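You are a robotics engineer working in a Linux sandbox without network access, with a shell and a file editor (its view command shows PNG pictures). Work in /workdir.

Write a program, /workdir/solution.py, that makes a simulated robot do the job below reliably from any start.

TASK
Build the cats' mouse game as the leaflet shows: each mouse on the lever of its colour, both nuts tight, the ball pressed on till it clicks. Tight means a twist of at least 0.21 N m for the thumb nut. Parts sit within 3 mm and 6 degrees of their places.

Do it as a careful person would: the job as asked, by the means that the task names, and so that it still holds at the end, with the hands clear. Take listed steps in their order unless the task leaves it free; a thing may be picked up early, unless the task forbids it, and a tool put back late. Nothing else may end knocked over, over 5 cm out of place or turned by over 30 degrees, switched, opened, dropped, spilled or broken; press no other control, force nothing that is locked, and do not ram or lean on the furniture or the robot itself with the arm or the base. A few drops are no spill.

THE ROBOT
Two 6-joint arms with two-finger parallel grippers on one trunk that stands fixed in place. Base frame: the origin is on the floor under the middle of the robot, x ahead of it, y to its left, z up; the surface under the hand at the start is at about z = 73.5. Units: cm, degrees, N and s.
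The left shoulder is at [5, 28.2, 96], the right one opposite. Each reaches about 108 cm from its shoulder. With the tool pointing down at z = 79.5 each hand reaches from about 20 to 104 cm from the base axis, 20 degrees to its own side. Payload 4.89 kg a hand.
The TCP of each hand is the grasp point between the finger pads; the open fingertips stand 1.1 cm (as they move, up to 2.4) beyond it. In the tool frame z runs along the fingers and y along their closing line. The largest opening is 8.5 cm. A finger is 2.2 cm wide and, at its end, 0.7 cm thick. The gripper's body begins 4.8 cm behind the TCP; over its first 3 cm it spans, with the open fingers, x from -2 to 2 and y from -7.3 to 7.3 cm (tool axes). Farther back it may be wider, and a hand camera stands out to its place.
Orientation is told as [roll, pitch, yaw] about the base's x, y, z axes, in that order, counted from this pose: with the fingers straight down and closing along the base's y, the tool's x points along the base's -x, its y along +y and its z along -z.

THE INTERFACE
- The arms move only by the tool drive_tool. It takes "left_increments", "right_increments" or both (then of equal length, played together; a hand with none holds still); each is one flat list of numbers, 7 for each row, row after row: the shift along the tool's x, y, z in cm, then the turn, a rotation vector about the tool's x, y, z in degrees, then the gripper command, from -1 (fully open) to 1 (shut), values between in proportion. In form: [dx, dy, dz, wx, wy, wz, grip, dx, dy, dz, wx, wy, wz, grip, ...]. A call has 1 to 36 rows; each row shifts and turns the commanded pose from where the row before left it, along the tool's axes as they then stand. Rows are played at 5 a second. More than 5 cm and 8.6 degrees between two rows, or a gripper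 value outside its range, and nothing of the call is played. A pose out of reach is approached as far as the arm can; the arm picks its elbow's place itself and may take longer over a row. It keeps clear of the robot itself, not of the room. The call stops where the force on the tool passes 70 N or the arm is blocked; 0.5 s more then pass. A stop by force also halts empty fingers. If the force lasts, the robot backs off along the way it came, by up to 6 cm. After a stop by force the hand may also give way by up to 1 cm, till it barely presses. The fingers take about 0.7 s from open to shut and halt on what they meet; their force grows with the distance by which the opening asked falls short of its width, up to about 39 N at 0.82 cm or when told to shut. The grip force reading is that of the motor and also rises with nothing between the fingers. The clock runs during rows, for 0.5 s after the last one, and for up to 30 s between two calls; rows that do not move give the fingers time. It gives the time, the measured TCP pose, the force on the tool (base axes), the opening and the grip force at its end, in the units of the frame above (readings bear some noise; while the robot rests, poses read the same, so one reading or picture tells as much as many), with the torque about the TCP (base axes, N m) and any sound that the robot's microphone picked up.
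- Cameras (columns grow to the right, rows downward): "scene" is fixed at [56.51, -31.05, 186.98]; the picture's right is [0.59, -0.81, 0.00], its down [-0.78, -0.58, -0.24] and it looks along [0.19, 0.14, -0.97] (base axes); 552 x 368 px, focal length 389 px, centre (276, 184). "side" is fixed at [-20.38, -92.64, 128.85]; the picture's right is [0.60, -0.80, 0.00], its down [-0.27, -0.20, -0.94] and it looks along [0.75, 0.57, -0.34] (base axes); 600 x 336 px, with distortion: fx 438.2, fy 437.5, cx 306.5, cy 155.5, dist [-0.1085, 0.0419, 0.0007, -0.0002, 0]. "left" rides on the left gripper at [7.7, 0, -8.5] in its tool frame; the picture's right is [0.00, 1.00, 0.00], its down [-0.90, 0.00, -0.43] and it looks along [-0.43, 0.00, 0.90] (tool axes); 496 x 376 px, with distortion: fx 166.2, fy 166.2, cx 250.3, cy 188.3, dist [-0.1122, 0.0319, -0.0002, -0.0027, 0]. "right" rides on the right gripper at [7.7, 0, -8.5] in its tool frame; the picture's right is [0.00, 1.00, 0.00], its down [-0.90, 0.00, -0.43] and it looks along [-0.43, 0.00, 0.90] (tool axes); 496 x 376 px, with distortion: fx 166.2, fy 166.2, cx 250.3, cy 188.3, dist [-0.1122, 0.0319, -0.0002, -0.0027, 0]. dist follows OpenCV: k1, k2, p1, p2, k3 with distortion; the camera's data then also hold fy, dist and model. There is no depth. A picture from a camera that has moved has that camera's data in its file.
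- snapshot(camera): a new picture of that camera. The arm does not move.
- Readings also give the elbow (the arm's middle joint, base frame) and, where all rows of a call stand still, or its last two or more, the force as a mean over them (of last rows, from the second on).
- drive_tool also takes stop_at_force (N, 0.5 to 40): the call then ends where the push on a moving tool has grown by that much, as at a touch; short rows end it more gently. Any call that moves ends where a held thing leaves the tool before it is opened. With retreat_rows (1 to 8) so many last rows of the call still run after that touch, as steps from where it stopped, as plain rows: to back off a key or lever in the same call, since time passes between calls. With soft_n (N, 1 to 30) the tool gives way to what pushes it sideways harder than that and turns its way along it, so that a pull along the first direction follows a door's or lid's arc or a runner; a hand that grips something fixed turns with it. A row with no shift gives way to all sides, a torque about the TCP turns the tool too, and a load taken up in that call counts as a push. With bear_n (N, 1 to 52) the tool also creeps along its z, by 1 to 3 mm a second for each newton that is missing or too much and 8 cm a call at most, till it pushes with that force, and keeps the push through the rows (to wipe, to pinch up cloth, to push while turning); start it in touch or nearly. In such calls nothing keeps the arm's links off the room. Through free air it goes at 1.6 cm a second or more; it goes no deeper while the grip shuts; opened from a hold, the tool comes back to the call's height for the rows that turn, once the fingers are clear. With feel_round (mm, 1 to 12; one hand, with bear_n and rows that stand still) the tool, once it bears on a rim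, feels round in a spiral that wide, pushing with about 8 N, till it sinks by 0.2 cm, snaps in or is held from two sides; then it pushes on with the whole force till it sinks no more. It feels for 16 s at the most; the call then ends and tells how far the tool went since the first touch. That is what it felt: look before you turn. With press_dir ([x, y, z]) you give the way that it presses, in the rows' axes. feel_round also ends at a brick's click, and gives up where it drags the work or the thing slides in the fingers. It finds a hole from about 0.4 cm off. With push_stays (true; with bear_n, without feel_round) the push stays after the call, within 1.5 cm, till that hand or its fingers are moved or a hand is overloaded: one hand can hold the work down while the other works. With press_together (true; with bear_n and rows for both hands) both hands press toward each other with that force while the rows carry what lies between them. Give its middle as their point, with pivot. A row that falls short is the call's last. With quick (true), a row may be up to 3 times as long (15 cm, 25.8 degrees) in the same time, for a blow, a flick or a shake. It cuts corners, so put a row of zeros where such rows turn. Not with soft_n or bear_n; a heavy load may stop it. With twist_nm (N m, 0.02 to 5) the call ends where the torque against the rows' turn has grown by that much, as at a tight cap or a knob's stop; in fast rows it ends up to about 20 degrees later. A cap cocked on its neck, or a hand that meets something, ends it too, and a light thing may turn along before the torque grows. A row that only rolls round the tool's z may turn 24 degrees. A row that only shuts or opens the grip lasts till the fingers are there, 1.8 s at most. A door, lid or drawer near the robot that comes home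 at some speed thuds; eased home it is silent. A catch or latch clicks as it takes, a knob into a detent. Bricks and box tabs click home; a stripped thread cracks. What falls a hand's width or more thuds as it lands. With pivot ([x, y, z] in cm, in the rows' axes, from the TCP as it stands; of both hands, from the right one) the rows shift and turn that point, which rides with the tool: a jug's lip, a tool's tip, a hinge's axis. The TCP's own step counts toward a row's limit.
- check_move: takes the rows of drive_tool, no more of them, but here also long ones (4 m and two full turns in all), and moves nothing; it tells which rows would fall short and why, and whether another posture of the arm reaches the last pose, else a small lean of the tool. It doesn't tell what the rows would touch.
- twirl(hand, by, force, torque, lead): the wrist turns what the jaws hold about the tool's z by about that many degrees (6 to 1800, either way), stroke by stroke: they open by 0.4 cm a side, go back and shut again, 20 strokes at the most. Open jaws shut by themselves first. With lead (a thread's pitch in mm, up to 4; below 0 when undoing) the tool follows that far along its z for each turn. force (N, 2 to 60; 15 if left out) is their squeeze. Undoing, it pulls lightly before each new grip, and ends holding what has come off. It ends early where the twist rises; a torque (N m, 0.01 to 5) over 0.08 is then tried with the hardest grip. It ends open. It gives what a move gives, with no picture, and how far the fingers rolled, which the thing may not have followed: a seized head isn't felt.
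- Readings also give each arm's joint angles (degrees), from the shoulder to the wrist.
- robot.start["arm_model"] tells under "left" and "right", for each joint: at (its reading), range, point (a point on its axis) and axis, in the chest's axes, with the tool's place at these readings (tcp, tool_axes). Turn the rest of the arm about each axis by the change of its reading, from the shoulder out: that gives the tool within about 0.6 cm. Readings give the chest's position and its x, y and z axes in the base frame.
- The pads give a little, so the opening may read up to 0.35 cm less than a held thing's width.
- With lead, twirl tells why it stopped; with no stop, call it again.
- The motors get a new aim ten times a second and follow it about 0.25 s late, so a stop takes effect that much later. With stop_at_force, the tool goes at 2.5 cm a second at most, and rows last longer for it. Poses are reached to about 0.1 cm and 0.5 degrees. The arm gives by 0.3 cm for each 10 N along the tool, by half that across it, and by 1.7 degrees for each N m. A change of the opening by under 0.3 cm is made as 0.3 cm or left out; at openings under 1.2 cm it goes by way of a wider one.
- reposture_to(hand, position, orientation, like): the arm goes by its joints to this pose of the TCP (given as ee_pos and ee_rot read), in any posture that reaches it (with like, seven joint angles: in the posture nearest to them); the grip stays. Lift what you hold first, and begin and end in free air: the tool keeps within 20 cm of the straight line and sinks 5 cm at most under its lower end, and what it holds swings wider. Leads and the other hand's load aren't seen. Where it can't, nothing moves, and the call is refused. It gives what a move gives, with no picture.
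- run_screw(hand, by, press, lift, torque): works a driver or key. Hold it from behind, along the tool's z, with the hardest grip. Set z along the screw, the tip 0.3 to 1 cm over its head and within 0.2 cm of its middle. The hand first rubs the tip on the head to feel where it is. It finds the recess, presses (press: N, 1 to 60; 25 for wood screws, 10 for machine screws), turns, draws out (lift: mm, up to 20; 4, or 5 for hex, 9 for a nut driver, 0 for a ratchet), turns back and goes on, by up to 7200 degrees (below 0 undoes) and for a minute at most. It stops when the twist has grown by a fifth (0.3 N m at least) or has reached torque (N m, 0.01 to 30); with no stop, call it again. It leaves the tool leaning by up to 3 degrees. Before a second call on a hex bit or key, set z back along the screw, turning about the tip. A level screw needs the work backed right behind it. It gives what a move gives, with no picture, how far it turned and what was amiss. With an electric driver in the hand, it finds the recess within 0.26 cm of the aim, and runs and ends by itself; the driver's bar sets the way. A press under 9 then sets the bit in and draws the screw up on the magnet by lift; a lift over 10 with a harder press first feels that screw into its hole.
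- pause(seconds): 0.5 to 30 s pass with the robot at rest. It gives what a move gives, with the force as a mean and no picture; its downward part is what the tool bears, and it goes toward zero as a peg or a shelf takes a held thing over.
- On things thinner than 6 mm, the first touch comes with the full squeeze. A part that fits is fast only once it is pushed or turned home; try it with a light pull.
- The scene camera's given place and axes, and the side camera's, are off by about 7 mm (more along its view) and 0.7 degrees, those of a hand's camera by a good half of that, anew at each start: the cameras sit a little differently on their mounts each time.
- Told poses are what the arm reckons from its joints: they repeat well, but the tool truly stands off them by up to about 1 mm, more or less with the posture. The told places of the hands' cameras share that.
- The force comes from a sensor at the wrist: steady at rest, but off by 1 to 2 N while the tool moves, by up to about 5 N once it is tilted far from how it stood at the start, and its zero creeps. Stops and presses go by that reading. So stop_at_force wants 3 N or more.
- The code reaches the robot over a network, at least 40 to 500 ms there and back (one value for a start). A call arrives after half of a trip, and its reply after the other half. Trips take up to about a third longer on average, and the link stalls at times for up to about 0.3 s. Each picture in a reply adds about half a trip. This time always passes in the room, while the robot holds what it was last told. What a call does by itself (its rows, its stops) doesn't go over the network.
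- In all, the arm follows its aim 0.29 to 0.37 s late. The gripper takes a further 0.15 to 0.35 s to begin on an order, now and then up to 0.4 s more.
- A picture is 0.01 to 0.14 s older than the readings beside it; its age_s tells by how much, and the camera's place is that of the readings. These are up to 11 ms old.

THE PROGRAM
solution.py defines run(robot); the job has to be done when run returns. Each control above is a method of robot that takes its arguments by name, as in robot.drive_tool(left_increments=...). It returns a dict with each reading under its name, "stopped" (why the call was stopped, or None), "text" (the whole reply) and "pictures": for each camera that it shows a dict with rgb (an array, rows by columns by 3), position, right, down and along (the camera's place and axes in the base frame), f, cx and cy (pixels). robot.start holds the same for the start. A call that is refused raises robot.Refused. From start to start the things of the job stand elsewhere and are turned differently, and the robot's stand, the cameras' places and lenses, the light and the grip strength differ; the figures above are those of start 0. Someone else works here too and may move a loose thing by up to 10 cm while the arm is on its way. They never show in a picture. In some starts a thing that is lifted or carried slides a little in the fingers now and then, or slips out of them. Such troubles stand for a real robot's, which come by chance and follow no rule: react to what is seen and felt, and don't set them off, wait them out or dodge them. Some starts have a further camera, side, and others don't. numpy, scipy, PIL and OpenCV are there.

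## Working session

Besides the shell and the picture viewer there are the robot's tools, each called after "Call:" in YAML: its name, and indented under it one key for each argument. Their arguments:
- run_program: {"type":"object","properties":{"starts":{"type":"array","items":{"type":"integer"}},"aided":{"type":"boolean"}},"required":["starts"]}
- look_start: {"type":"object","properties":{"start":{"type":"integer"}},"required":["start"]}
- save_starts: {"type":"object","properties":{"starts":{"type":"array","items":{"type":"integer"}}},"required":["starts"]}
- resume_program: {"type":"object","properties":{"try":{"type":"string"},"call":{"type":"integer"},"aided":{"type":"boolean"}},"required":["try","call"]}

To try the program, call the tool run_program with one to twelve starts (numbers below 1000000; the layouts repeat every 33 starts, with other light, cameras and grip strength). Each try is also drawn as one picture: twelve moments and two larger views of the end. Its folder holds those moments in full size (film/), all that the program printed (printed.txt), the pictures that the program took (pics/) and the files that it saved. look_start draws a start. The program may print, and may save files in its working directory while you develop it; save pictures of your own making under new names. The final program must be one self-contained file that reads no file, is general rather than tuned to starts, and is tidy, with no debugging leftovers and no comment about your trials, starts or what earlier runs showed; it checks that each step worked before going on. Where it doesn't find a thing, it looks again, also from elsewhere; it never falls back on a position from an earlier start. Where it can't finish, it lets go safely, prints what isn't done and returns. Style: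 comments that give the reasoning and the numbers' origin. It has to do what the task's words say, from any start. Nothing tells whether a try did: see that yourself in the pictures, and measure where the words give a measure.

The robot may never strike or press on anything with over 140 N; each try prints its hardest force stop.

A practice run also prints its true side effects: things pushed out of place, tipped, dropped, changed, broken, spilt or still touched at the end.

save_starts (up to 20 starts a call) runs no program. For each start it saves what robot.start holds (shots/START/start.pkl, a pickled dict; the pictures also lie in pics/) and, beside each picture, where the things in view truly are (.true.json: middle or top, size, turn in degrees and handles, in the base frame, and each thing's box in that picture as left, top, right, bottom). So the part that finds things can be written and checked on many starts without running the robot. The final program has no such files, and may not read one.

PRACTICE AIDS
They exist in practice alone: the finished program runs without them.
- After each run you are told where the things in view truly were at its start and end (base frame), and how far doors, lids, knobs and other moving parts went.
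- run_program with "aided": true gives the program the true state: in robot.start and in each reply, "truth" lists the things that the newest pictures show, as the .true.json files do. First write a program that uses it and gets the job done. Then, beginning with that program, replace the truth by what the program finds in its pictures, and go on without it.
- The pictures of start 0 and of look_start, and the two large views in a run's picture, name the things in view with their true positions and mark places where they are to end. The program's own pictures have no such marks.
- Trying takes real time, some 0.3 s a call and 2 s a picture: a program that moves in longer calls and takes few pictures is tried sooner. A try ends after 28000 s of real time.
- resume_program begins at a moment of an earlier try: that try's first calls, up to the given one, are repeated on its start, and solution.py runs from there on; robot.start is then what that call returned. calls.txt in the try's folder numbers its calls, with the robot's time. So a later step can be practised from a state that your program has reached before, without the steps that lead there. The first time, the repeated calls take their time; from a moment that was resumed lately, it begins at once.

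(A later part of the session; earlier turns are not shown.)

```bash
cd /workdir; sed -n 165,200p src/20_parts.py; cat src/40_find.py src/45_scene.py
```

```text
    "keeper": Kind(slab(2.36, 24.94, 1.16, [(0, y, 0.45) for y in (-11.3, 11.3)]), HALF_TURNS,
                   [(LEVEL, 1.2)], [((0, y, 0), *way) for y in (0, 5, -5, 9, -9)
                                    for way in ((X, 2.4), (Z, 1.2))], THIN, [(turn(Y, 90), 2.4)]),
    "mouse": Kind(mouse_shape(), [LEVEL], [(LEVEL, 2.2), (turn(Y, 92), 1.5)],
                  [*(((0, 0, 1.5), R[1], 2.7) for R in SPINS[:12]), ((0, 0, 2.25), Z, 4.5)],
                  (0.3, 0.6, 1.0), round_=True),
    "block": Kind(slab(5.54, 2.38, 5.44, [(0, 0, 0.43), (-1.8, 0, 0.33), (1.8, 0, 0.33)]),
                  HALF_TURNS, [(LEVEL, 5.5), (turn(X, 90), 2.4), (turn(Y, 90), 5.6)],
                  [((0, 0, 0), X, 5.6), ((0, 0, 0), Y, 2.4)], (-0.6, -0.3, 0, 0.3)),
    "wall": Kind(slab(1.55, 24.8, 5.47), HALF_TURNS, [(LEVEL, 5.5), (turn(Y, 90), 1.6)],
                 [*(((0, y, 1.5), X, 1.6) for y in (0, 3, -3, 6, -6, 10, -10)),
                  *(((0, y, 0), Z, 5.5) for y in (0, 5, -5, 9, -9))], (0, 0.5, 1.0)),
    "lid": Kind(slab(5.58, 25.58, 1.16, [(0, y, 1.81) for y in (-7.5, -2.5, 2.5, 7.5)]
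                     + [(0, y, 0.42) for y in (-11.3, 11.3)]), HALF_TURNS,
                [(LEVEL, 1.2)], [*(((0, y, 0), X, 5.6) for y in (0, 5, -5, 10, -10)),
                                 *(((1.5, y, 0), Z, 1.2) for y in (0, 5, -5))], THIN,
                [(turn(Y, 90), 5.6)]),
    # Hub up, a nut lies so low that a leaning hand gets it only with the corners of the pads.
    # It may also lean on its rim and its hub.
    "nut": Kind(nut_shape(), SPINS,
                [(LEVEL, 1.4), (turn(Y, 90), 1.5), (turn(Y, 180), 1.0), (turn(Y, 41), 1.5)],
                [((0, 0, 0), Y, 2.8)], (0.05, 0.2, 0.45, 0.7), sides=(0, 0.75, -0.75), round_=True),
    "drum": Kind(drum_shape(), FLIPS_AND_SPINS, [(LEVEL, 4.0), (turn(Y, 90), 3.0)],
                 [((0, 0, 0), Y, 5.2)], (0.4, 0.8, 1.2), round_=True),
    # Lying, the ball leans on its collar's rim: 2.84 cos 75 + 1.32 sin 75 is its radius.
    "ball": Kind(ball_shape(), SPINS, [(LEVEL, 3.0), (turn(Y, 75), 2.2)], [((0, 0, 0), Y, 4.0)],
                 (0.5, 0.8, 1.1, 1.4), round_=True, soft=True),
}

# Colours as ln(red / green), ln(green / blue) and ln(brightness), less those of the wood around.
COLOURS = {
    "red": (0.55, -0.14, -0.3), "yellow": (0.03, 0.39, 0.1), "green": (-0.55, 0.18, -0.28),
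    "blue": (-0.38, -0.58, -0.25), "teal": (-0.68, -0.23, -0.3), "beige": (-0.01, 0.09, 0.06),
    "white": (-0.12, -0.16, 0.45), "brown": (0.12, 0.0, -0.56), "cheese": (-0.01, 0.37, 0.19),
    "brass": (0.12, 0.46, -0.42), "pink": (0.25, -0.3, 0.1), "beech": (0.04, 0.04, 0.07),
    "ear": (0.12, -0.28, 0.2),
# ----------------------------------------------------------------------------------------------
# Finding things: a look from straight above proposes places, and the fit in space decides.
# ----------------------------------------------------------------------------------------------

CELL = 0.25  # of the pictures from above


def likeness(colours, name):
    """1 for the named colour, falling to 0. Strong colours fade and deepen with the light."""
    wanted = np.array(COLOURS[name], np.float32)
    strength = np.linalg.norm(wanted[:2])
    off, way = colours - wanted, wanted[:2] / strength
    along = (off[..., 0] * way[0] + off[..., 1] * way[1]) / (0.04 + 0.35 * strength)
    across = (off[..., 0] * way[1] - off[..., 1] * way[0]) / (0.05 + 0.17 * strength)
    return np.exp(-0.5 * (along ** 2 + across ** 2 + (off[..., 2] / (0.25 + 0.5 * strength)) ** 2))


def grain(image, faint):
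    """The edges of an image as vectors of twice their angle, so that either sign counts alike;
    of length 1 where they are much steeper than `faint`."""
    image = image.reshape(*image.shape[:2], -1)
    a, b = np.gradient(image, axis=(0, 1))
    aa, bb, ab = np.sum(a * a, 2), np.sum(b * b, 2), np.sum(a * b, 2)
    return np.dstack([aa - bb, 2 * ab]) / (aa + bb + faint ** 2)[..., None]


class Overhead:
    """Several views blended into one from above. Only what lies at the given height is sharp."""

    def __init__(self, views, low, high):
        self.views, self.low, self.layers = views, np.array(low, float), {}
        self.grid = np.moveaxis(np.mgrid[low[0]:high[0]:CELL, low[1]:high[1]:CELL, 0:1], 0, -1)[:, :, 0]

    def layer(self, height):
        height = round(height * 2.5) / 2.5
        if height not in self.layers:
            points = (self.grid + height * Z).astype(np.float32)
            total, weights = np.zeros(points.shape, np.float32), np.full(points.shape[:2], 1e-6)
            for view in self.views:
                eye = view.eye[:3, 3]
                near = slice(*np.searchsorted(points[0, :, 1], (eye[1] - 40, eye[1] + 40)))
                pixels = view.project(points[:, near])
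                sight = np.linalg.norm(points[:, near] - eye, axis=2)
                weight = sample(view.clear, pixels) * view.inside(pixels) * (30 / sight) ** 6
                total[:, near] += weight[..., None] * sample(view.colours, pixels)
                weights[:, near] += weight
            colours = (total / weights[..., None]).astype(np.float32)
            edges = grain(cv2.GaussianBlur(colours, (0, 0), 0.7) * np.float32((1.5, 1.5, 1)), 0.025)
            self.layers[height] = colours, cv2.GaussianBlur(edges, (0, 0), 0.8)
        return self.layers[height]


def stencil(shape, T):
    """A shape seen from above, around its origin: its area, the border outside that, its edges."""
    half = int(np.abs(apply(T, shape.cloud)[:, :2]).max() / CELL) + 7
    area = np.zeros((2 * half + 1,) * 2, np.uint8)

    def fill(points, value):
        corners = np.round((apply(T, points)[:, 1::-1] / CELL + half) * 16).astype(np.int32)
        cv2.fillConvexPoly(area, cv2.convexHull(corners), value, cv2.LINE_AA, 4)

    for corners in shape.corners:
        fill(corners, 255)
    for at, radius, side in shape.holes:
        if side * T[2, 2] > 0.9:
            fill(at + radius * ring(16), 0)
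    area = cv2.GaussianBlur(area.astype(np.float32) / 255, (0, 0), 0.7)
    inner = area ** 3
    border = cv2.dilate(area, np.ones((7, 7))) * (1 - area) ** 3
    edges = grain(area, 0.2)
    return inner / inner.sum(), border / border.sum(), edges / np.linalg.norm(edges, axis=2).sum()


def correlate(image, kernel):
    return cv2.filter2D(image, -1, kernel.astype(np.float32), borderType=cv2.BORDER_CONSTANT)


def proposals(part, overhead, floors):
    """Poses at which the view from above looks like such a part, the likeliest first."""
    kind, found = part.kind, []
    for rest, level in part.rests:
        turns = kind.yaws(rest, 5 if kind.long else 15)
        best = np.zeros(overhead.grid.shape[:2] + (3,), np.float32)
        tints = [likeness(overhead.layer(floor + level)[0], part.colour) for floor in floors]
        for yaw in [0] if kind.round and abs(rest[2, 2]) > 0.99 else turns:
            inner, border, edges = stencil(kind.shape, pose(rot=turn(Z, yaw)) @ rest)
            for floor, tint in zip(floors, tints):
                seen = overhead.layer(floor + level)[1]
                sharp = sum(correlate(seen[..., k], edges[..., k]) for k in (0, 1))
                score = np.maximum(sharp + 0.1, 0) * np.maximum(
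                    correlate(tint, inner - 0.5 * border), 0)
                better = score > best[..., 0]
                best[better, 0], best[better, 1], best[better, 2] = score[better], yaw, floor
        score = best[..., 0]
        for i, j in np.argwhere((score == cv2.dilate(score, np.ones((9, 9)))) & (score > 0.01)):
            _, yaw, floor = best[i, j]
            # The outlines of a lever and of the base hardly tell one end from the other.
            for flip in (0, 180) if kind.long and len(kind.same) == 1 else (0,):
                found.append((score[i, j],
                              pose(overhead.grid[i, j] + floor * Z, turn(Z, yaw + flip)) @ rest))
    return sorted(found, key=lambda entry: -entry[0])


def colour_share(body, colour, views, others):
    """How much of the body's visible bulk has the colour."""
    points = body.shape.cloud[::len(body.shape.cloud) // 150 + 1]
    points = points + 0.25 * unit(points.mean(0) - points)
    shares = []
    for view in views:
        spots, eye = apply(body.pose_in(view), points), view.eye[:3, 3]
        for other in others:
            spots = spots[~hidden(spots, eye, other.shape, other.pose_in(view), 0)]
        pixels = view.project(spots)
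        shares += [*likeness(sample(view.colours, pixels[sample(view.clear, pixels) > 0.5]), colour)]
    return np.mean(shares) if shares else 0.0


def best_views(views, point, count):
    """The nearest views that show the point."""
    showing = [v for v in views if sample(v.clear, v.project(point)) > 0.5]
    return sorted(showing, key=lambda v: np.linalg.norm(v.eye[:3, 3] - point))[:count]


def facing(mouse, views, within=180, ignore=0):
    """The pose of a fitted mouse, spun about its own axis so that its eyes and ears fit too:
    by up to `within` degrees, less the first `ignore` of them."""
    angles = np.arange(-within, within)
    spins, score = [pose(rot=turn(Z, a)) for a in angles], np.zeros(len(angles))
    for view in views:
        # An error of 0.1 in its place would pass for 5 degrees, so it is fitted to each view anew.
        body = Body(mouse.shape, mouse.pose_in(view), (0.15, 0.15, 0.05, 0.01, 0.01, 0.01))
        fit([body], [view], (), (1.5, 1, 0.7))
        T, eye = body.T, view.eye[:3, 3]
        scale = view.focal[0] / np.linalg.norm(T[:3, 3] - eye)  # pixels to the cm
        off = view.colours[..., :2] - COLOURS["ear"][:2]
        pink, dark = np.exp(-np.sum(off * off, 2) / 0.125), 0.5 - view.colours[..., 2] / 5
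        # Each counts by how it stands out from a patch some times its size, against what a sure
        # find gives: where one is due in plain sight but is missing, that speaks against the spin.
        for marks, image, patch, sure in (EARS, pink, 1.6, 0.4), (EYES, dark, 0.8, 0.05):
            image = np.clip(255 * image, 0, 255).astype(np.uint8)
            around = cv2.medianBlur(image, int(patch * scale) // 2 * 2 + 1)
            points = np.vstack([apply(T @ S, marks) for S in spins])
            found = sample((image.astype(np.float32) - around) / 255 / sure, view.project(points))
            seen = ~(hidden(points, eye, mouse.shape, T, -0.05)
                     | hidden(points, eye, gripper(view.opening), view.true_tool, 0.1))
            score += np.reshape(seen * (np.clip(found, 0, 2) - 0.2), (len(spins), -1)).mean(1)
    best = angles[np.argmax(gaussian_filter1d(score, 2, mode="wrap") - 1e-4 * abs(angles))]
    if ignore: log("   facing", best)  # DBG
    return mouse.T @ pose(rot=turn(Z, best - np.clip(best, -ignore, ignore)))


def pointing(ball, views, others):
    """The pose of a fitted ball, turned so that its collar fits too. The sphere fits at any turn,
    so here only the collar's edges count; with too few of them, the pose stays."""
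    collar, best = ball_shape(weight=0), (4.0, ball.T)
    for R in (LEVEL, *(S @ KINDS["ball"].rests[1][0][:3, :3] for S in SPINS)):
        body = Body(collar, pose(ball.T[:3, 3], R), (0.1, 0.1, 0.1, 4, 4, 5))
        fit([body], views, others, (2, 1))
        best = max(best, ((body.support - 0.45) * body.seen, body.T), key=lambda entry: entry[0])
    return best[1]


# ----------------------------------------------------------------------------------------------
# The scene: what is where.
# ----------------------------------------------------------------------------------------------

TABLE = 73.5  # as the task gives it
BOARD = TABLE + 0.9  # the top of the loose board that the game lies on
# The board's edge is rounded, so it shows a little under the top. The table's front edge and its
# half width are told from the board's middle.
BOARD_SIZE = (17.4, 45.0)
BOARD_SHAPE = Shape().box((-17.4, 17.4), (-45, 45), (-0.9, -0.13), foot=0)
TABLE_FRONT, TABLE_SIDE = -23.35, 67.8

FLAT = (0.8, 0.8, 0.03, 0.1, 0.1, 4)  # the slack of a thing that is known to lie flat
LOOSE = (0.8, 0.8, 0.6, 8, 8, 8)  # and of one that may lean
SNUG = ("keeper", "block", "lid", "drum")  # their holes leave them under a millimetre of play


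class Part(Body):
    def __init__(self, sort, colour):
        super().__init__(KINDS[sort].shape, None)
        self.sort, self.kind, self.colour = sort, KINDS[sort], colour
        self.name = f"{colour} {sort}"
        self.rests = self.kind.rests  # the ways in which it may lie
        self.on_base = None  # its pose on the base, once it is built in
        self.merit, self.flat = 0.0, sort == "base"  # how well it was seen; whether it lies flat
        self.missed = 0  # how often in a row the hands have failed to get it
        self.astray = False

    def upset(self):
        """After a fall it may lie anywhere near, also on the game, and in any way."""
        self.astray, self.rests = True, self.kind.rests + self.kind.falls

    @property
    def centre(self):
        return apply(self.T, self.kind.middle)

    @property
    def lean(self):
        """The angle between its own upright and the room's."""
        return angle((self.T @ self.kind.same)[:, :3, 2], Z).min()


def depth_in(points, body):
    """How deep the points lie inside the body; below 0 outside."""
    points = apply(inv(body.T), points)
    return np.max([-(points @ planes[:, :3].T + planes[:, 3]).max(1)
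                   for planes, _, _ in body.shape.solids], axis=0)


def leaning(kind, T):
    """Pose T tipped to all sides, as far as lifts the part's ends by about 2."""
    middle = apply(T, kind.middle)
    spread = (apply(T, kind.shape.cloud) - middle) * (1, 1, 0)
    lengthwise = np.linalg.svd(spread, full_matrices=False)[2][0]
    for way in (turn(Z, a) @ lengthwise for a in range(0, 360, 90 if kind.long else 45)):
        tip = min(np.degrees(np.arctan(2.2 / (spread @ way).max())), 40)
        for lift in (0, 1.5) if kind.long else (0,):
            yield shifted(turned(T, tip * np.cross(Z, way), middle), lift * Z)


def jiggled(kind, T, chance):
    """Pose T, changed at random by about as much as one edge may be mistaken for the next."""
    spans = np.ptp(kind.shape.cloud, axis=0)
    tips = np.degrees(0.6 / np.hypot(np.roll(spans, 1), np.roll(spans, 2)))
    T = turned(T, T[:3, :3] @ chance.normal(0, tips), apply(T, kind.middle))
    return shifted(T, chance.normal(0, 0.2, 3))


class Scene:
    def __init__(self):
        self.chance = np.random.default_rng(0)
        self.board, self.base = Body(BOARD_SHAPE, np.eye(4), FLAT), Part("base", "beech")
        self.built = []  # the parts that are built in, in their order
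        # Big and plain ones come first: what they explain is not mistaken for a smaller part.
        self.parts = [Part(*entry) for entry in [
            ("lid", "cheese"), ("keeper", "brown"), ("wall", "white"),
            *(("lever", colour) for colour in LANES), *[("drum", "teal")] * 2,
            *[("drum", "beige")] * 2, *[("block", "white")] * 2, ("ball", "pink"),
            *[("nut", "brass")] * 2, *(("mouse", colour) for colour in LANES)]]

    def bodies(self, *but, near=None, radius=30):
        """The things whose places are known."""
        known = [b for b in (self.base, *self.parts) if b not in but and b.T is not None]
        return [b for b in known if near is None or b.held
                or np.linalg.norm(b.T[:2, 3] - near[:2]) < radius + b.kind.size]

    def move_base(self, T):
        self.base.T = T
        for part in self.built:
            part.T = T @ part.on_base

    def fit_game(self, T, slack, views, blurs, trials=()):
        """Fits the base from pose T on, as one body with the parts that sit on it without play.
        `trials` are fitted along, in place of their parts."""
        snug = [p for p in self.built if p.sort in SNUG]
        shape = Shape().join(self.base.shape, np.eye(4))
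        for part in snug:
            shape.join(part.shape, part.on_base)
        game = Body(shape, T, slack)
        fit([game, *trials], views, self.bodies(self.base, *snug, *(t.part for t in trials)), blurs)
        return game

    def floor(self, points):
        """The height of the board or the table under the points; 0 beside the table."""
        x, y, _ = np.moveaxis(apply(inv(self.board.T), points), -1, 0)
        return np.select([(abs(x) < BOARD_SIZE[0]) & (abs(y) < BOARD_SIZE[1]),
                          (x > TABLE_FRONT) & (abs(y) < TABLE_SIDE)], [BOARD, TABLE], 0)

    def at_back(self, points):
        """Whether points lie behind the board, where the leaflet and the basket stand."""
        x, y, _ = np.moveaxis(apply(inv(self.board.T), points), -1, 0)
        return (x > BOARD_SIZE[0] + 2) & (y > -33)

    def past_side(self, points):
        """How far points go beyond 10 from the table's left end; at 15 stands a tall cabinet."""
        x, y, _ = apply(inv(self.board.T), points).T
        return np.max((y - TABLE_SIDE - 10)[x > TABLE_FRONT - 9], initial=-99)

    def peril(self, part, points, height=8):
        """A rough chance that the part ends on the floor if it falls from that height there:
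        it bounces or rolls the farther, the higher it was."""
        x, y, _ = np.moveaxis(apply(inv(self.board.T), points), -1, 0)
        inside = np.maximum(np.minimum(x - TABLE_FRONT, TABLE_SIDE - abs(y)), 0)
        return np.exp(-inside / (1.5 + (0.7 if part.kind.round else 0.4) * height))

    def over_base(self, point, margin=0):
        return all(abs(apply(inv(self.base.T), point)[:2]) < np.add((10, 18), margin))

    def judge(self, part, T, views, slack=LOOSE, blurs=(3, 1.5, 0.9)):
        """Fits the part from pose T on; returns the fitted body and how well it is borne out."""
        body = Body(part.shape, T, slack)
        others = self.bodies(part, near=T[:3, 3], radius=12)
        if not views:
            return body, 0.0
        fit([body], views, others, blurs)
        if part.kind.round:  # its outline says nothing of its spin
            axis = body.T[:3, 2]
            R = swing(T[:3, 2], axis) @ T[:3, :3]
            if abs(axis[2]) < 0.95:  # lying, it is spun so that one of its grips closes level
                R = np.c_[np.cross(unit(np.cross(Z, axis)), axis), unit(np.cross(Z, axis)), axis]
            body.T = pose(body.T[:3, 3], R)
        fill = colour_share(body, part.colour, views, others)
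        body.fill = fill  # DBG
        # A wrong fit often takes a smaller thing for a far one, which then lies in the table.
        # From close by, heights are surer.
        close = min(np.linalg.norm(view.eye[:3, 3] - T[:3, 3]) for view in views) < 26
        sunk = np.interp(self.sunk(part, body.T), (0.3, 1.2) if close else (0.5, 2), (1, 0.4))
        # Or it takes a piece of another part; of the two, the one that is sought first is surer.
        clash = max((depth_in(apply(p.T, p.shape.cloud), body).max()
                     for p in takewhile(lambda p: p is not part, self.parts)
                     if p in others and p not in self.built and not p.held), default=0)
        return body, (body.support * min(fill / 0.5, 1) * min(body.seen / 12, 1) * sunk
                      * np.interp(clash, (0.5, 1), (1, 0.4)))

    def sunk(self, part, T):
        """How deep the part would lie in the board or the table."""
        points = apply(T, part.shape.cloud)
        inside = np.min(BOARD_SIZE - abs(apply(inv(self.board.T), points)[:, :2]), 1)
        return max(np.minimum(BOARD - points[:, 2], inside).max(), TABLE - points[:, 2].min(), 0)

    def find(self, part, overhead, least=0.3, floors=(TABLE, BOARD)):
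        """Looks for a part in a view from above, and sets its pose if it is there."""
        guesses = [] if part.T is None else [part.T]
        scores = []
        for score, T in proposals(part, overhead, floors):
            points = apply(T, part.shape.cloud[::5])
            if self.at_back(T[:3, 3]) or any(np.mean(depth_in(points, b) > -0.3) > 0.2
                                             for b in self.bodies(part, near=T[:3, 3], radius=5) if not b.held):
                continue
            if len(scores) == max(8, 4 * len(part.rests)) or score < 0.5 * max(scores, default=0):
                break
            scores.append(score)
            guesses.append(T)
        fits = [self.judge(part, T, best_views(overhead.views, apply(T, part.kind.middle), 4))
                for T in guesses]
        body, part.merit = max(fits, key=lambda entry: entry[1], default=(None, 0))
        if 0.2 < part.merit < 0.7 + 0.1 * part.astray:  # it may lean on something
            views = best_views(overhead.views, apply(body.T, part.kind.middle), 4)
            fits += [self.judge(part, T, views) for T in leaning(part.kind, body.T)]
            for k in range(36 * part.astray):  # in odd poses, the fit catches on wrong edges
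                T = sorted(fits, key=lambda entry: -entry[1])[k % min(len(fits), 6 - k // 7)][0].T
                T = jiggled(part.kind, shifted(T, self.sunk(part, T) * Z), self.chance)
                fits.append(self.judge(part, T, views, blurs=(2, 1.5, 0.9)))
            body, part.merit = max(fits, key=lambda entry: entry[1])
        part.log = [(0, *f) for f in fits]  # DBG
        if part.merit < least:
            return False
        part.T = body.T
        views = best_views(overhead.views, part.centre, 4)
        if part.sort == "ball":
            T = pointing(part, views, self.bodies(part, near=part.centre, radius=12))
            body, part.merit = self.judge(part, T, views)
            part.T = body.T
        part.flat = self.settle(part, views)
        return True

    def find_near(self, part, views):
        """Looks where the part was, then as far around as someone may have moved it."""
        floors = [TABLE, BOARD]
        if self.over_base(part.centre, 4):
            floors += [BOARD + z for z in (PLATE, 2.8, 4.2, 5.9, 8.1)]  # it may lie on the game
        for radius, least in (4, 0.6), (15, 0.45):
            reach = radius + part.kind.size
            if self.find(part, Overhead(views, part.centre[:2] - reach, part.centre[:2] + reach),
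                         least, floors):
                return True
        part.T = None
        return False

    def settle(self, part, views):
        """If the part rests flat on the board or the table, that fixes its height and tilt."""
        floor = self.floor(apply(part.T, part.shape.cloud)).max()
        for rest, _ in part.rests:
            up = (part.T @ part.kind.same)[:, :3, :3] @ rest[2, :3]
            if part.kind.round:  # it may have rolled
                axes = (part.T @ part.kind.same)[:, :3, 2]
                across = unit(Z - axes * axes[:, 2:])
                up = axes * rest[2, 2] + across * np.sqrt(max(1 - rest[2, 2] ** 2, 0))
            R = swing(max(up, key=lambda v: v[2]), Z) @ part.T[:3, :3]
            T = pose(part.centre - R @ part.kind.middle, R)
            T[2, 3] = floor - (part.shape.cloud @ R[2]).min()
            points = apply(T, part.shape.cloud)
            gaps = (points - apply(part.T, part.shape.cloud))[:, 2]
            # With no neighbour or edge to lean on it must lie flat, whatever shadows suggest.
            free = np.ptp(self.floor(points)) == 0 and all(
                depth_in(points, b).max() < -0.3
                for b in self.bodies(part, near=T[:3, 3], radius=13) if not b.held)
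            if np.abs(gaps).max() < (0.7 if free else 0.45) and apart(T, part.T)[1] < 6 + 4 * free:
                flat, merit = self.judge(part, T, views, FLAT, (1.5, 0.9))
                if merit > (0.7 if free else 0.9) * part.merit:
                    part.T = flat.T
                    return True
        return False

    def find_base(self, views):
        """Finds the base, with it how the cameras sit on the hands, and the board under it."""
        region = (56, -90), (122, 76)
        fits = [self.judge(self.base, T, best_views(views, T[:3, 3], 3), FLAT)[0]
                for _, T in proposals(self.base, Overhead(views, *region), [BOARD])[:10]]
        if not fits:
            return False
        self.base.T = max(fits, key=lambda body: body.support * min(body.seen / 300, 1)).T
        self.calibrate(views)
        overhead = Overhead(views, *region)

        def middle(axis, edges, near, within):
            """Where the long straight edges across this axis match their known spacing."""
            lines = [np.roll(overhead.layer(z)[1][..., 0].mean(1 - axis) * (1 - 2 * axis),
                             -round(offset / CELL)) for offset, z in edges]
            places = overhead.low[axis] + CELL * np.arange(len(lines[0]))
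            return places[np.argmax(gaussian_filter1d(sum(lines), 1.5) * (abs(places - near) < within))]

        # The base lies about in the board's middle. Farther off, the table's ends would pass for
        # the board's, which are 23 from them.
        (x, y), near = BOARD_SIZE, self.base.T[:2, 3]
        self.board.T = pose((
            middle(0, [(TABLE_FRONT, TABLE), (-x, BOARD), (x, BOARD)], near[0], x),
            middle(1, [(-TABLE_SIDE, TABLE), (-y, BOARD), (y, BOARD), (TABLE_SIDE, TABLE)], near[1], 11.5),
            BOARD))
        fit([self.board], views, [self.base])
        return min(self.base.support, self.board.support) > 0.5

    def calibrate(self, views):
        """Fits how the cameras sit on the hands: only then do views from all sides agree."""
        near = [v for v in views if abs(v.eye[1, 3] - self.base.T[1, 3]) < 34]
        self.base.T = pose((*self.base.T[:2, 3], BOARD), turn(Z, heading(self.base.T)))
        self.base.slack = np.array((1, 1, 0.003, 0.02, 0.02, 4))
        fit([self.base], near, (), (4, 2.5, 1.5, 1), dict.fromkeys(v.camera for v in near))

    def find_parts(self, views, first=()):
        middle = self.board.T[:2, 3]
        overhead = Overhead(views, middle - (29, TABLE_SIDE), middle + (30, TABLE_SIDE))
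        for least in 0.65, 0.3:  # a doubtful find must not take the place of a sure one
            for part in (*first, *self.parts):
                if part.T is None:
                    self.find(part, overhead, least)

    def find_again(self, views, first=()):
        """Forgets the loose parts that are no longer seen in their places, and seeks them. The
        parts `first` get the first choice, against all whose places are open to any doubt."""
        self.find_base_near(views)
        for part in self.bodies(self.base, *self.built):
            if not part.held and self.judge(
                    part, part.T, best_views(views, part.centre, 4))[1] < (0.8 if first else 0.45):
                part.T = None
        self.find_parts(views, first)

    def find_base_near(self, views):
        """Follows the base where it was nudged, or finds it as far off as it may have been put."""
        before = self.base.T

        def tried(T):
            self.move_base(T)
            # Where it overhangs the board, it may dip by half a degree.
            body = self.fit_game(T, (0.8, 0.8, 0.05, 0.3, 0.3, 4), best_views(views, T[:3, 3], 4),
                                 (6, 3, 1.5, 0.8))
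            return body.support * min(body.seen / 100, 1), body.T

        fits = [tried(before)]
        if fits[0][0] < 0.62:
            overhead = Overhead(views, before[:2, 3] - 32, before[:2, 3] + 32)
            fits += [tried(T) for T in [
                T for _, T in proposals(self.base, overhead, [BOARD])
                if apart(T, before)[0] < 14 and apart(T, before)[1] < 70][:5]]
        support, T = max(fits, key=lambda entry: entry[0])
        log("base", T[:3, 3], rotvec(T[:3, :3]), np.array([f[0] for f in fits]))  # DBG
        self.move_base(T if support > 0.5 else before)
        return support > 0.5
```

```bash
cd /workdir; cat src/50_arm.py src/60_plan.py src/65_steps.py
```

```text
# ----------------------------------------------------------------------------------------------
# The arms.
# ----------------------------------------------------------------------------------------------

DOWN = np.diag([-1.0, 1.0, -1.0])  # the tool at roll, pitch and yaw 0
OPEN = 8.5
STRETCH = 0.992  # the elbow is still bent by 15 degrees


def tool_pose(at, angles=(0, 0, 0)):
    return pose(at, Rotation.from_euler("xyz", angles, degrees=True).as_matrix() @ DOWN)


def angles_of(T):
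    return Rotation.from_matrix(T[:3, :3] @ DOWN).as_euler("xyz", degrees=True)


def line(A, B, step, angle_step=8.4):
    """Poses from A (left out) to B. Roll, pitch and yaw change evenly, so the wrist never goes
    round the back, where its joint ends."""
    a, b = angles_of(A), angles_of(B)
    roll, pitch, yaw = abs(b - a)
    count = int(max(np.linalg.norm(B[:3, 3] - A[:3, 3]) / step,
                    np.hypot(roll + yaw, pitch) / angle_step)) + 1
    return [tool_pose(A[:3, 3] + s * (B[:3, 3] - A[:3, 3]), a + s * (b - a))
            for s in np.arange(1, count + 1) / count]


class Arm:
    """One arm: where its links go, how it is driven, and its camera."""

    # Link lengths from arm_model: upper arm, forearm, sideways step, wrist link, wrist to TCP.
    UPPER, FORE, SIDE, WRIST, HAND = 42.5, 39.2, 13.3, 10.0, 24.2

    def __init__(self, robot, name):
        self.robot, self.name, self.side = robot, name, 1 if name == "left" else -1
        self.reply, self.camera, self.clicked = robot.start, Camera(), False
        self.shoulder = (np.array(robot.start["chest position"]) + np.array(
            robot.start["arm_model"][name]["point"][0]) @ np.array(robot.start["chest axes"]))
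        self.aim, self.asked = self.tool, OPEN  # the commanded pose and opening
        self.shunned = []  # tool poses at which the present step has gone wrong

    def read(self, key):
        return np.array(self.reply[f"{self.name}_{key}"], float)

    @property
    def tool(self):
        return tool_pose(self.read("ee_pos"), self.read("ee_rot"))

    @property
    def opening(self):
        return float(self.read("width"))

    def posture(self, T):
        """For tool poses: the stretch of the arm (1 is straight), the last joint's angle, and
        the points that its wrist and forearm run through."""
        along = T[..., :3, 2]
        wrist = T[..., :3, 3] - self.HAND * along
        x, y, _ = np.moveaxis(wrist - self.shoulder, -1, 0)
        bearing = np.arctan2(y, x) + self.side * np.arcsin(np.minimum(self.SIDE / np.hypot(x, y), 1))
        across = np.stack([-np.sin(bearing), np.cos(bearing), 0 * bearing], -1)
        link = unit(np.cross(along, across))
        bend = wrist - self.WRIST * link
        end = bend + self.side * self.SIDE * across
        roll = np.degrees(np.arctan2(-np.sum(link * T[..., :3, 1], -1),
                                     -np.sum(link * T[..., :3, 0], -1)))
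        stretch = np.linalg.norm(end - self.shoulder, axis=-1) / (self.UPPER + self.FORE)
        return stretch, roll, [wrist, bend, (bend + end) / 2, end,
                               *(end + k * unit(self.shoulder - end) for k in (8, 16, 24))]

    def reaches(self, T):
        stretch, roll, _ = self.posture(T)
        return stretch < STRETCH and abs(roll) < 160 and abs(angles_of(T)[2]) < 170

    def within_reach(self, T):
        """T, drawn in toward the shoulder if it is too far out."""
        for _ in range(3):
            excess = max(self.posture(T)[0] - STRETCH, 0) * (self.UPPER + self.FORE)
            T = shifted(T, excess * unit((self.shoulder - T[:3, 3]) * (1, 1, 0)))
        return T

    def rows(self, path):
        rows, last = [], self.aim
        for T in path:
            step = inv(last) @ T
            rows += [*step[:3, 3], *rotvec(step[:3, :3]), 1 - 2 * self.asked / OPEN]
            last = T
        return [float(value) for value in rows]

    def note(self, reply, goal):
        """Keeps the commanded pose: by reckoning, which has no noise, unless the tool is elsewhere."""
        self.reply = reply
        self.clicked |= any(sound in str(reply.get("heard")) for sound in ("snap", "click"))
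        distance, turning = apart(goal, self.tool)
        self.aim = self.tool if reply["stopped"] or distance > 0.15 or turning > 0.6 else goal

    def play(self, path, **options):
        """Drives through the poses; returns why it was stopped, or None."""
        while path:
            piece, path = path[:36], path[36:]
            self.note(self.robot.drive_tool(**{f"{self.name}_increments": self.rows(piece)},
                                            **options), piece[-1])
            if self.reply["stopped"] or not path:
                break
            path = line(self.aim, path[0], 4.9) + path[1:]
        return self.reply["stopped"]

    def go(self, *goals, step=4.0, **options):
        path = [self.aim]
        for goal in goals:
            path += line(path[-1], goal, step)
        return self.play(path[1:], **options)

    def grip(self, opening):
        self.asked = float(np.clip(opening, 0, OPEN))
        for _ in range(3):  # a thing that shifts between the pads ends the call early
            if not self.play([self.aim] * 2):
                break
        return self.opening

    def look(self):
        picture = self.robot.snapshot(camera=self.name)["pictures"][self.name]
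        self.camera.places.append(apply(inv(self.tool), picture["position"]))
        return View(picture, self.camera, self.opening)
# ----------------------------------------------------------------------------------------------
# Planning: which hand takes a part how, so that it can also put it where it is to go.
# ----------------------------------------------------------------------------------------------

RISE = 5.0  # this far over its hold on a loose part the hand is clear of it


def surface(corners, step):
    """Points about a step apart all over a convex solid."""
    points = [corners]
    for a, b, c in corners[ConvexHull(corners).simplices]:
        n = int(max(np.linalg.norm(v) for v in (a - b, b - c, c - a)) / step * 1.5) + 1
        points.append([(i * a + j * b + (n - i - j) * c) / n
                       for i in range(n + 1) for j in range(n + 1 - i)])
    points = np.vstack(points)
    kept = np.unique(np.round(points / step), axis=0, return_index=True)[1]
    return np.r_[corners, points[kept]]


@lru_cache(maxsize=None)
def hand_points(opening):
    """Points on the fingers, and on the rest of the hand."""
    solids = gripper(opening).corners + HAND_BACK.corners
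    return (np.vstack([surface(c, 0.35) for c in solids[:2]]),
            np.vstack([surface(c, 1.0) for c in solids[2:]]))


class Ground:
    """The height of everything, seen from above. A hand that is clear of it can go straight up."""

    CELL, LOW, HIGH = 0.2, np.array((36, -96)), np.array((128, 92))

    def __init__(self, scene, *but, extra=()):
        self.grid = np.moveaxis(np.mgrid[self.LOW[0]:self.HIGH[0]:self.CELL,
                                         self.LOW[1]:self.HIGH[1]:self.CELL, 0:1], 0, -1)[:, :, 0]
        # The leaflet, the tallest thing at the back, is 27 high.
        self.top = np.where(scene.at_back(self.grid), TABLE + 28, scene.floor(self.grid))
        self.scene, self.top, self.widened = scene, self.top.astype(np.float32), {}
        for body in (*scene.bodies(*but), *extra):
            if not body.held:
                self.add(body)

    def cells(self, points):
        cells = np.round((points[..., :2] - self.LOW) / self.CELL).astype(int)
        return tuple(np.moveaxis(np.clip(cells, 0, np.array(self.top.shape) - 1), -1, 0))

    def add(self, body):
        for (planes, _, _), corners in zip(body.shape.solids, body.shape.corners):
            i, j = self.cells(apply(body.T, corners))
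            window = np.s_[i.min():i.max() + 1, j.min():j.max() + 1]
            normals = planes[:, :3] @ body.T[:3, :3].T
            room = 0.05 - planes[:, 3] - (self.grid[window] - body.T[:3, 3]) @ normals.T
            limit = room / (normals[:, 2] + 1e-9)
            rising = normals[:, 2] + 1e-9 > 0
            top, bottom = limit[..., rising].min(-1), limit[..., ~rising].max(-1)
            self.top[window] = np.maximum(self.top[window], np.where(top > bottom, top - 0.05, 0))

    def highest(self, points, within):
        if within not in self.widened:
            size = 2 * round(abs(within) / self.CELL) + 1
            form = cv2.getStructuringElement(cv2.MORPH_ELLIPSE if size < 12 else cv2.MORPH_RECT,
                                             (size, size))
            self.widened[within] = (cv2.dilate if within > 0 else cv2.erode)(self.top, form)
        return self.widened[within][self.cells(points)]

    def gap(self, points, within):
        """How far the points can sink before they meet what lies within that distance of them."""
        return np.min(points[:, 2] - self.highest(points, within))

    def lack(self, points):
        """How much higher the points have to be to travel. A loose part may be anywhere by now,
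        and none is over 5.6 high."""
        return max(1 - self.gap(points, 2.4), BOARD + 6.6 - points[:, 2].min())

    def room(self, arm, tool, opening, wary=0.0):
        """How far the hand can sink, keeping 0.1 cm under the fingers and 0.6 under the rest."""
        fingers, rest = hand_points(round(opening, 1))
        rest, links = apply(tool, rest), np.array(arm.posture(tool)[2])
        if self.scene.past_side(np.r_[rest, links + 5 * Y]) > 0:  # the links are 5 in radius
            return -99
        return min(self.gap(apply(tool, fingers), 0.2 + wary) - 0.1,
                   self.gap(rest, 0.8 + wary) - 0.6, self.gap(links, 5) - 5.5)


@lru_cache(maxsize=None)
def grips_of(kind):
    """Tool poses in the part's frame, with the widths there and a cost for a hold that is
    shallow, far from the middle or from underneath."""
    tools, widths, costs = [], [], []
    for point, closing, width in kind.grips:
        for side, tilt, depth, aside in product((closing, -closing), range(-180, 180, 5),
                                                kind.depths, kind.sides):
            along = turn(side, tilt) @ (X if closing[2] else -Z)
            R = np.array([np.cross(side, along), side, along]).T
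            tools.append(pose(point - R @ (aside, 0, finger_reach(width) - depth), R))
            widths.append(width)
            costs.append(0.8 * (max(kind.depths) - depth) / np.ptp(kind.depths) + (along[2] > 0.51)
                         + 0.4 * np.linalg.norm(np.subtract(point, kind.grips[0][0])) + 3 * abs(aside))
    return np.array(tools), np.array(widths), np.array(costs)


def depth_in_hand(points, tool, opening):
    return max(depth_in(points, Body(shape, tool)).max() for shape in (gripper(opening), HAND_BACK))


@lru_cache(maxsize=None)
def fits(kind, g):
    """Whether in grip g nothing but the pads touches the part."""
    tools, widths, _ = grips_of(kind)
    return depth_in_hand(kind.shape.cloud, tools[g], widths[g] + 0.2) < 0.1


class Holds:
    """The ways in which the hands can hold a part at one of some poses, and rise from there.

    Fingers close level, or nearly so, with room to spare. If need be, `daring` also allows holds
    that close on a slope or come very near other things. `coaxial` allows only those in which a
    roll of the hand turns the part about its own axis.
    """

    def __init__(self, arms, kind, poses, ground, rise=RISE, coaxial=False, daring=False):
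        self.arms, self.kind, self.ground, self.checked = arms, kind, ground, {}
        self.grips, self.widths, _ = grips_of(kind)
        # How much wider than the part the hand opens, its added margin, and what that costs.
        self.openings = [(1.6, 0.4, 0), (1.2, 0, 0.4), (0.6, 0, 1)] + [(0.4, -0.15, 2)] * daring
        self.poses = np.reshape(np.array(poses)[:, None] @ kind.same, (-1, 4, 4))
        self.tools = self.poses[:, None] @ self.grips
        tilt = np.degrees(np.arccos(np.clip(-self.tools[..., 2, 2], -1, 1)))
        yaw = np.degrees(np.arctan2(-self.tools[..., 0, 1], self.tools[..., 1, 1]))
        usable = ((tilt < 56) & (abs(yaw) < 170)
                  & (abs(self.tools[..., 2, 1]) < (0.75 if daring else 0.26)))
        if coaxial:
            usable &= abs(self.grips[:, :2, 2:]).max((1, 2)) < 0.01
        tools = self.tools[usable]
        raised = tools + pose(rise * Z) - np.eye(4)
        self.costs = np.full((len(arms), *usable.shape), np.inf)
        for costs, arm in zip(self.costs, arms):
            stretch, roll, _ = arm.posture(tools)
            stretch = np.maximum(stretch, arm.posture(raised)[0])
            cost = (tilt[usable] / 40 + (roll / 150) ** 2 + 25 * np.maximum(stretch - 0.965, 0)
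                    + 6 * abs(tools[:, 2, 1]))
            for T in arm.shunned:
                cost += 1.5 * np.exp(-np.sum(((tools - T)[:, :3] / (0.5, 0.5, 0.5, 3)) ** 2, (1, 2)))
            costs[usable] = np.where((stretch < STRETCH) & (abs(roll) < 160), cost, np.inf)
        self.bounds = self.costs.min(1)

    def hands(self):
        """The arms that have any hold here."""
        return [arm for a, arm in enumerate(self.arms)
                if any(self.best(a, g)[0] < np.inf for g in np.argsort(self.bounds[a]))]

    def best(self, a, g):
        """For arm a and grip g: the cost, the part's pose and the opening to come or go with."""
        if (a, g) not in self.checked:
            best, arm, width = (np.inf, None, None), self.arms[a], self.widths[g]
            for k in np.argsort(self.costs[a, :, g]):
                cost, tool = self.costs[a, k, g], self.tools[k, g]
                if cost >= best[0] or not fits(self.kind, g):
                    break
                if self.ground.room(arm, tool, width, self.openings[-1][1]) < 0:
                    continue
                for spare, wary, penalty in self.openings:
                    if (cost + penalty < best[0]
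                            and self.ground.room(arm, tool, width + spare, wary) >= 0):
                        best = cost + penalty, self.poses[k], width + spare
            self.checked[a, g] = best
        return self.checked[a, g]

    def choices(self, a):
        """Those of arm a's holds that differ clearly: grip, cost, the part's pose, opening."""
        shallow, found = grips_of(self.kind)[2], {}
        for g in np.argsort(self.bounds[a] + shallow):
            rough = tuple(np.round(self.grips[g][:3] / (0.3, 0.3, 0.3, 3)).ravel())
            cost, *rest = (np.inf,) if rough in found else self.best(a, g)
            if cost < np.inf:
                found[rough] = g, cost + shallow[g], *rest
        return list(found.values())


# wide and release are the openings at start and goal; `then` is a move of the other hand, which
# takes the part over at the goal.
Move = namedtuple("Move", "cost arm grip width start wide goal release then", defaults=[None])


def plan_move(take, put):
    """The cheapest move from one Holds to another, or None."""
    shallow = grips_of(take.kind)[2]
    bounds, best = take.bounds + put.bounds + shallow, None
    for a, g in zip(*np.unravel_index(np.argsort(bounds, axis=None), bounds.shape)):
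        if bounds[a, g] >= (best.cost if best else np.inf):
            break
        end = put.best(a, g)
        if end[0] < np.inf:
            start = take.best(a, g)
            cost = start[0] + end[0] + shallow[g]
            if cost < (best.cost if best else np.inf):
                best = Move(cost, take.arms[a], take.grips[g], take.widths[g], *start[1:], *end[1:])
    return best


def free_spots(scene, ground, part, rest):
    """For each spot where the part can rest so: its poses there, and how crowded they are."""
    spots = scene.board.T[:3, 3] + np.mgrid[-20:18:2.0, -64:65:2.0, 0:1].reshape(3, -1).T
    spots[:, 2] = scene.floor(spots)
    poses = np.array([pose(rot=turn(Z, yaw)) @ rest for yaw in part.kind.yaws(rest, 15)])
    crowding = []
    for T in poses:
        points = apply(T, part.shape.cloud[::3]) + spots[:, None]
        free = ((ground.highest(points, 1.6).max(1) < spots[:, 2] + 0.1)
                & (ground.highest(points, -1.0).min(1) > spots[:, 2] - 0.1)
                & (ground.highest(points, -3.0).min(1) > TABLE - 0.1))
        crowded = sum(ground.highest(points, r).max(1) > BOARD + 0.3 for r in (3, 4.5, 6))
        crowding.append(np.where(free, crowded, np.inf))
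    return [(pose(spot) @ poses[row == row.min()], row.min())
            for spot, row in zip(spots, np.transpose(crowding)) if row.min() < np.inf]


def best_spots(spots, arm):
    """The poses at the spots, those first that are roomy and well within the arm's reach."""
    def drawback(spot):
        place = spot[0][0, :3, 3]
        return spot[1] + abs(place[1]) / 30 + 25 * max(arm.posture(pose(place, DOWN))[0], 0.9)

    return [poses for poses, _ in sorted(spots, key=drawback)]


def plan_rest(scene, ground, part, take, onward=None):
    """The best move that stands the part upright on a free spot, if at all possible on one from
    which it can go on to the Holds `onward`. Failing that, it is laid where it can be stood up."""
    upright, *others = (rest for rest, _ in part.rests)
    move = plan_spot(scene, ground, part, upright, take, onward)
    if not move and part.kind.long:
        move = plan_handover(scene, ground, part, take)
    spots = [] if move or part.kind.long else free_spots(scene, ground, part, upright)
    onward = Holds(take.arms, part.kind, np.vstack(
        [best_spots(spots, arm)[0] for arm in take.arms]), ground) if spots else None
    for rest in others:
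        move = move or plan_spot(scene, ground, part, rest, take, onward)
    return move


def plan_spot(scene, ground, part, rest, take, onward):
    spots, crews = free_spots(scene, ground, part, rest), [h.hands() for h in (take, onward) if h]
    if not spots or not all(crews):
        return None
    places = np.array([poses[0][:3, 3] for poses, _ in spots])
    aim = np.mean([h.poses[0, :3, 3] for h in (take, onward) if h], axis=0)
    drawback = (np.linalg.norm(places - aim, axis=1) / 30 + 4 * scene.peril(part, places)
                + [0.8 * crowded for _, crowded in spots])
    # The spots are tried in the order of a rough guess, with the hand straight down on them.
    tools = np.array([pose(place + 3 * Z, DOWN) for place in places])
    guess = drawback + sum(25 * np.maximum(np.min([arm.posture(tools)[0] for arm in crew], 0), 0.96)
                           for crew in crews)
    at, best = partial(Holds, take.arms, part.kind, ground=ground), None
    for count in range(20):
        k = np.argmin(guess)
        guess += 1.5 * (np.linalg.norm(places - places[k], axis=1) < 7)
        here = at(spots[k][0])
        move = plan_move(take, here)
        then = move and onward and plan_move(at([move.goal]), onward)
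        if move and onward and not then:  # the part's turn there is then chosen for the way on
            then = plan_move(here, onward)
            suited = then and plan_move(take, at([then.start]))
            move, then = (suited, then) if suited else (move, None)
        if move:
            cost = move.cost + drawback[k] + (2 * then.cost if then else 50 * bool(onward))
            if not best or cost < best.cost:
                best = move._replace(cost=cost)
        if count > 3 and best and best.cost < 50:
            break
    return best


def plan_handover(scene, ground, part, take):
    """A move that turns a long part over, or up, by passing it from one hand to the other."""
    kind, grips, pairs = part.kind, take.grips, []
    spots = free_spots(scene, ground, part, kind.rests[0][0])
    for a, (giver, taker) in enumerate((take.arms, take.arms[::-1])):
        puts = next(filter(None, (Holds([taker], kind, poses, ground).choices(0)
                                  for poses in best_spots(spots, taker)[:12])), [])
        for (g, cost, *start), (h, more, *end), S in product(take.choices(a), puts, kind.same):
            A, B = grips[g], S @ grips[h]
            spread = angle(A[:3, 2], B[:3, 2])
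            if 80 < spread < 130 and np.linalg.norm(apply(A, 2 * Z) - apply(B, 2 * Z)) > 4.5:
                first = Move(cost + more + abs(spread - 90) / 20, giver, A, take.widths[g], *start,
                             None, take.widths[g] + 1.6)
                pairs.append((first, Move(0, taker, grips[h], take.widths[h], S,
                                          take.widths[h] + 2.4, *end)))
    moves = []
    for first, second in sorted(pairs, key=lambda pair: pair[0].cost)[:400]:
        points = apply(second.start @ second.grip, np.vstack(hand_points(round(second.wide, 1))))
        if len(moves) < 400 and depth_in_hand(points, first.grip, first.release) < -1:
            moves += meetings(scene, ground, kind, first, second)
    return min(moves, key=lambda move: move.cost, default=None)


def meetings(scene, ground, kind, first, second):
    """The two moves joined, at each pose in the air where the hands can meet in a V."""
    A, B = first.grip, second.start @ second.grip
    up, left = -unit(A[:3, 2] + B[:3, 2]), first.arm.side * unit(B[:3, 2] - A[:3, 2])
    for y, pitch, yaw in product(range(-24, 25, 8), (0, -25), (0, -25, 25)):
        R = turn(Z, yaw) @ turn(Y, pitch) @ np.array([np.cross(left, up), left, up])
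        T = pose((scene.board.T[0, 3] - 11, y, 0) - R @ (A + B)[:3, 3] / 2, R)
        hands = (first.arm, T @ A, first.release), (second.arm, T @ B, second.wide)
        lift = max(ground.lack(apply(T, kind.shape.cloud)),
                   *(4 - ground.room(*hand, wary=1.6) for hand in hands))
        tools = [(arm, shifted(tool, lift * Z - back * tool[:3, 2]))
                 for arm, tool, _ in hands for back in (0, 2 * RISE)]
        if all(arm.reaches(tool) and abs(angles_of(tool)[1]) < 70 for arm, tool in tools):
            cost = ((lift - BOARD) / 10 + scene.over_base(T[:3, 3], 2) + (abs(yaw) - pitch) / 200
                    + sum((arm.posture(tool)[1] / 200) ** 2 for arm, tool in tools))
            T = shifted(T, lift * Z)
            yield first._replace(cost=first.cost + cost, goal=T,
                                 then=second._replace(start=T @ second.start))


def plan_nudge(scene, arms, part):
    """How the shut fingertips, pressed on a part, can slide it to where it has more room:
    the arm, the tool's pose at the touch and the shift; or None."""
    ground, full, points = Ground(scene, part), Ground(scene), apply(part.T, part.shape.cloud)

    def hemmed(shift, within):
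        return np.clip(ground.highest(points + shift, within) - points[:, 2], 0, 2).mean()

    shifts = []
    for way in ring(16):
        for length in np.arange(1, 13) / 2:
            shift = length * way
            if (hemmed(shift, 0.05) > hemmed(0 * X, 0.05) + 0.02
                    or ground.highest(points + shift, -3.0).min() < TABLE - 0.1):
                break
            if length in (1.5, 3, 4.5, 6):
                free = Holds(arms, part.kind, [shifted(part.T, shift)], ground).hands()
                shifts.append((sum(hemmed(shift, r) for r in (1.6, 3, 4.5)) + length / 20
                               + 3 * (not free), shift))
    tools = []
    for lean, yaw in product((0 * X, *20 * ring(8), *40 * ring(8)), (0, 45, -45, 90, -90, 135, -135)):
        tool = turned(tool_pose(part.centre + finger_reach(0) * Z, (0, 0, yaw)), lean, part.centre)
        tools.append(shifted(tool, -full.gap(apply(tool, hand_points(0)[0]), 0.05) * Z))
    for (_, shift), tool, arm in product(sorted(shifts, key=lambda entry: entry[0]), tools, arms):
        path = [shifted(tool, share * shift - 0.3 * Z) for share in (0, 1, 0.33, 0.67)]
        if all(arm.reaches(shifted(T, RISE * Z)) and ground.room(arm, T, 0) >= 0 for T in path):
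            return arm, tool, shift
    return None
# ----------------------------------------------------------------------------------------------
# The leaflet's steps 2 to 10.
# ----------------------------------------------------------------------------------------------

# at: the part's origin on the base; entry: how far above that it first meets its peg or slot.
Step = namedtuple("Step", "sort colour at entry")

STEPS = [
    *(Step("lever", colour, (AXLE_X + 1.3, y, 2.82), 1.9) for colour, y in LANES.items()),
    Step("keeper", "brown", (AXLE_X, MIDDLE, 5.3), 1.5),
    *(Step("mouse", colour, (STUD_X, y, 4.02), 1.5) for colour, y in LANES.items()),
    *(Step("block", "white", (STUD_X, y, 4.18), 7.8) for y in ENDS),
    Step("wall", "white", (WALL_X, MIDDLE, 4.18), 0.8),
    Step("lid", "cheese", (STUD_X, MIDDLE, 7.58), 2.25),
    *(Step("nut", "brass", (STUD_X, y, 9.18), 1.0) for y in ENDS),
    *(Step("drum", colour, (*POST, 3.4 + 4 * k), 17.4 - 4 * k)
      for k, colour in enumerate(("beige", "teal", "beige", "teal"))),
    Step("ball", "pink", (*POST, 20.5), 1.2),
]
```

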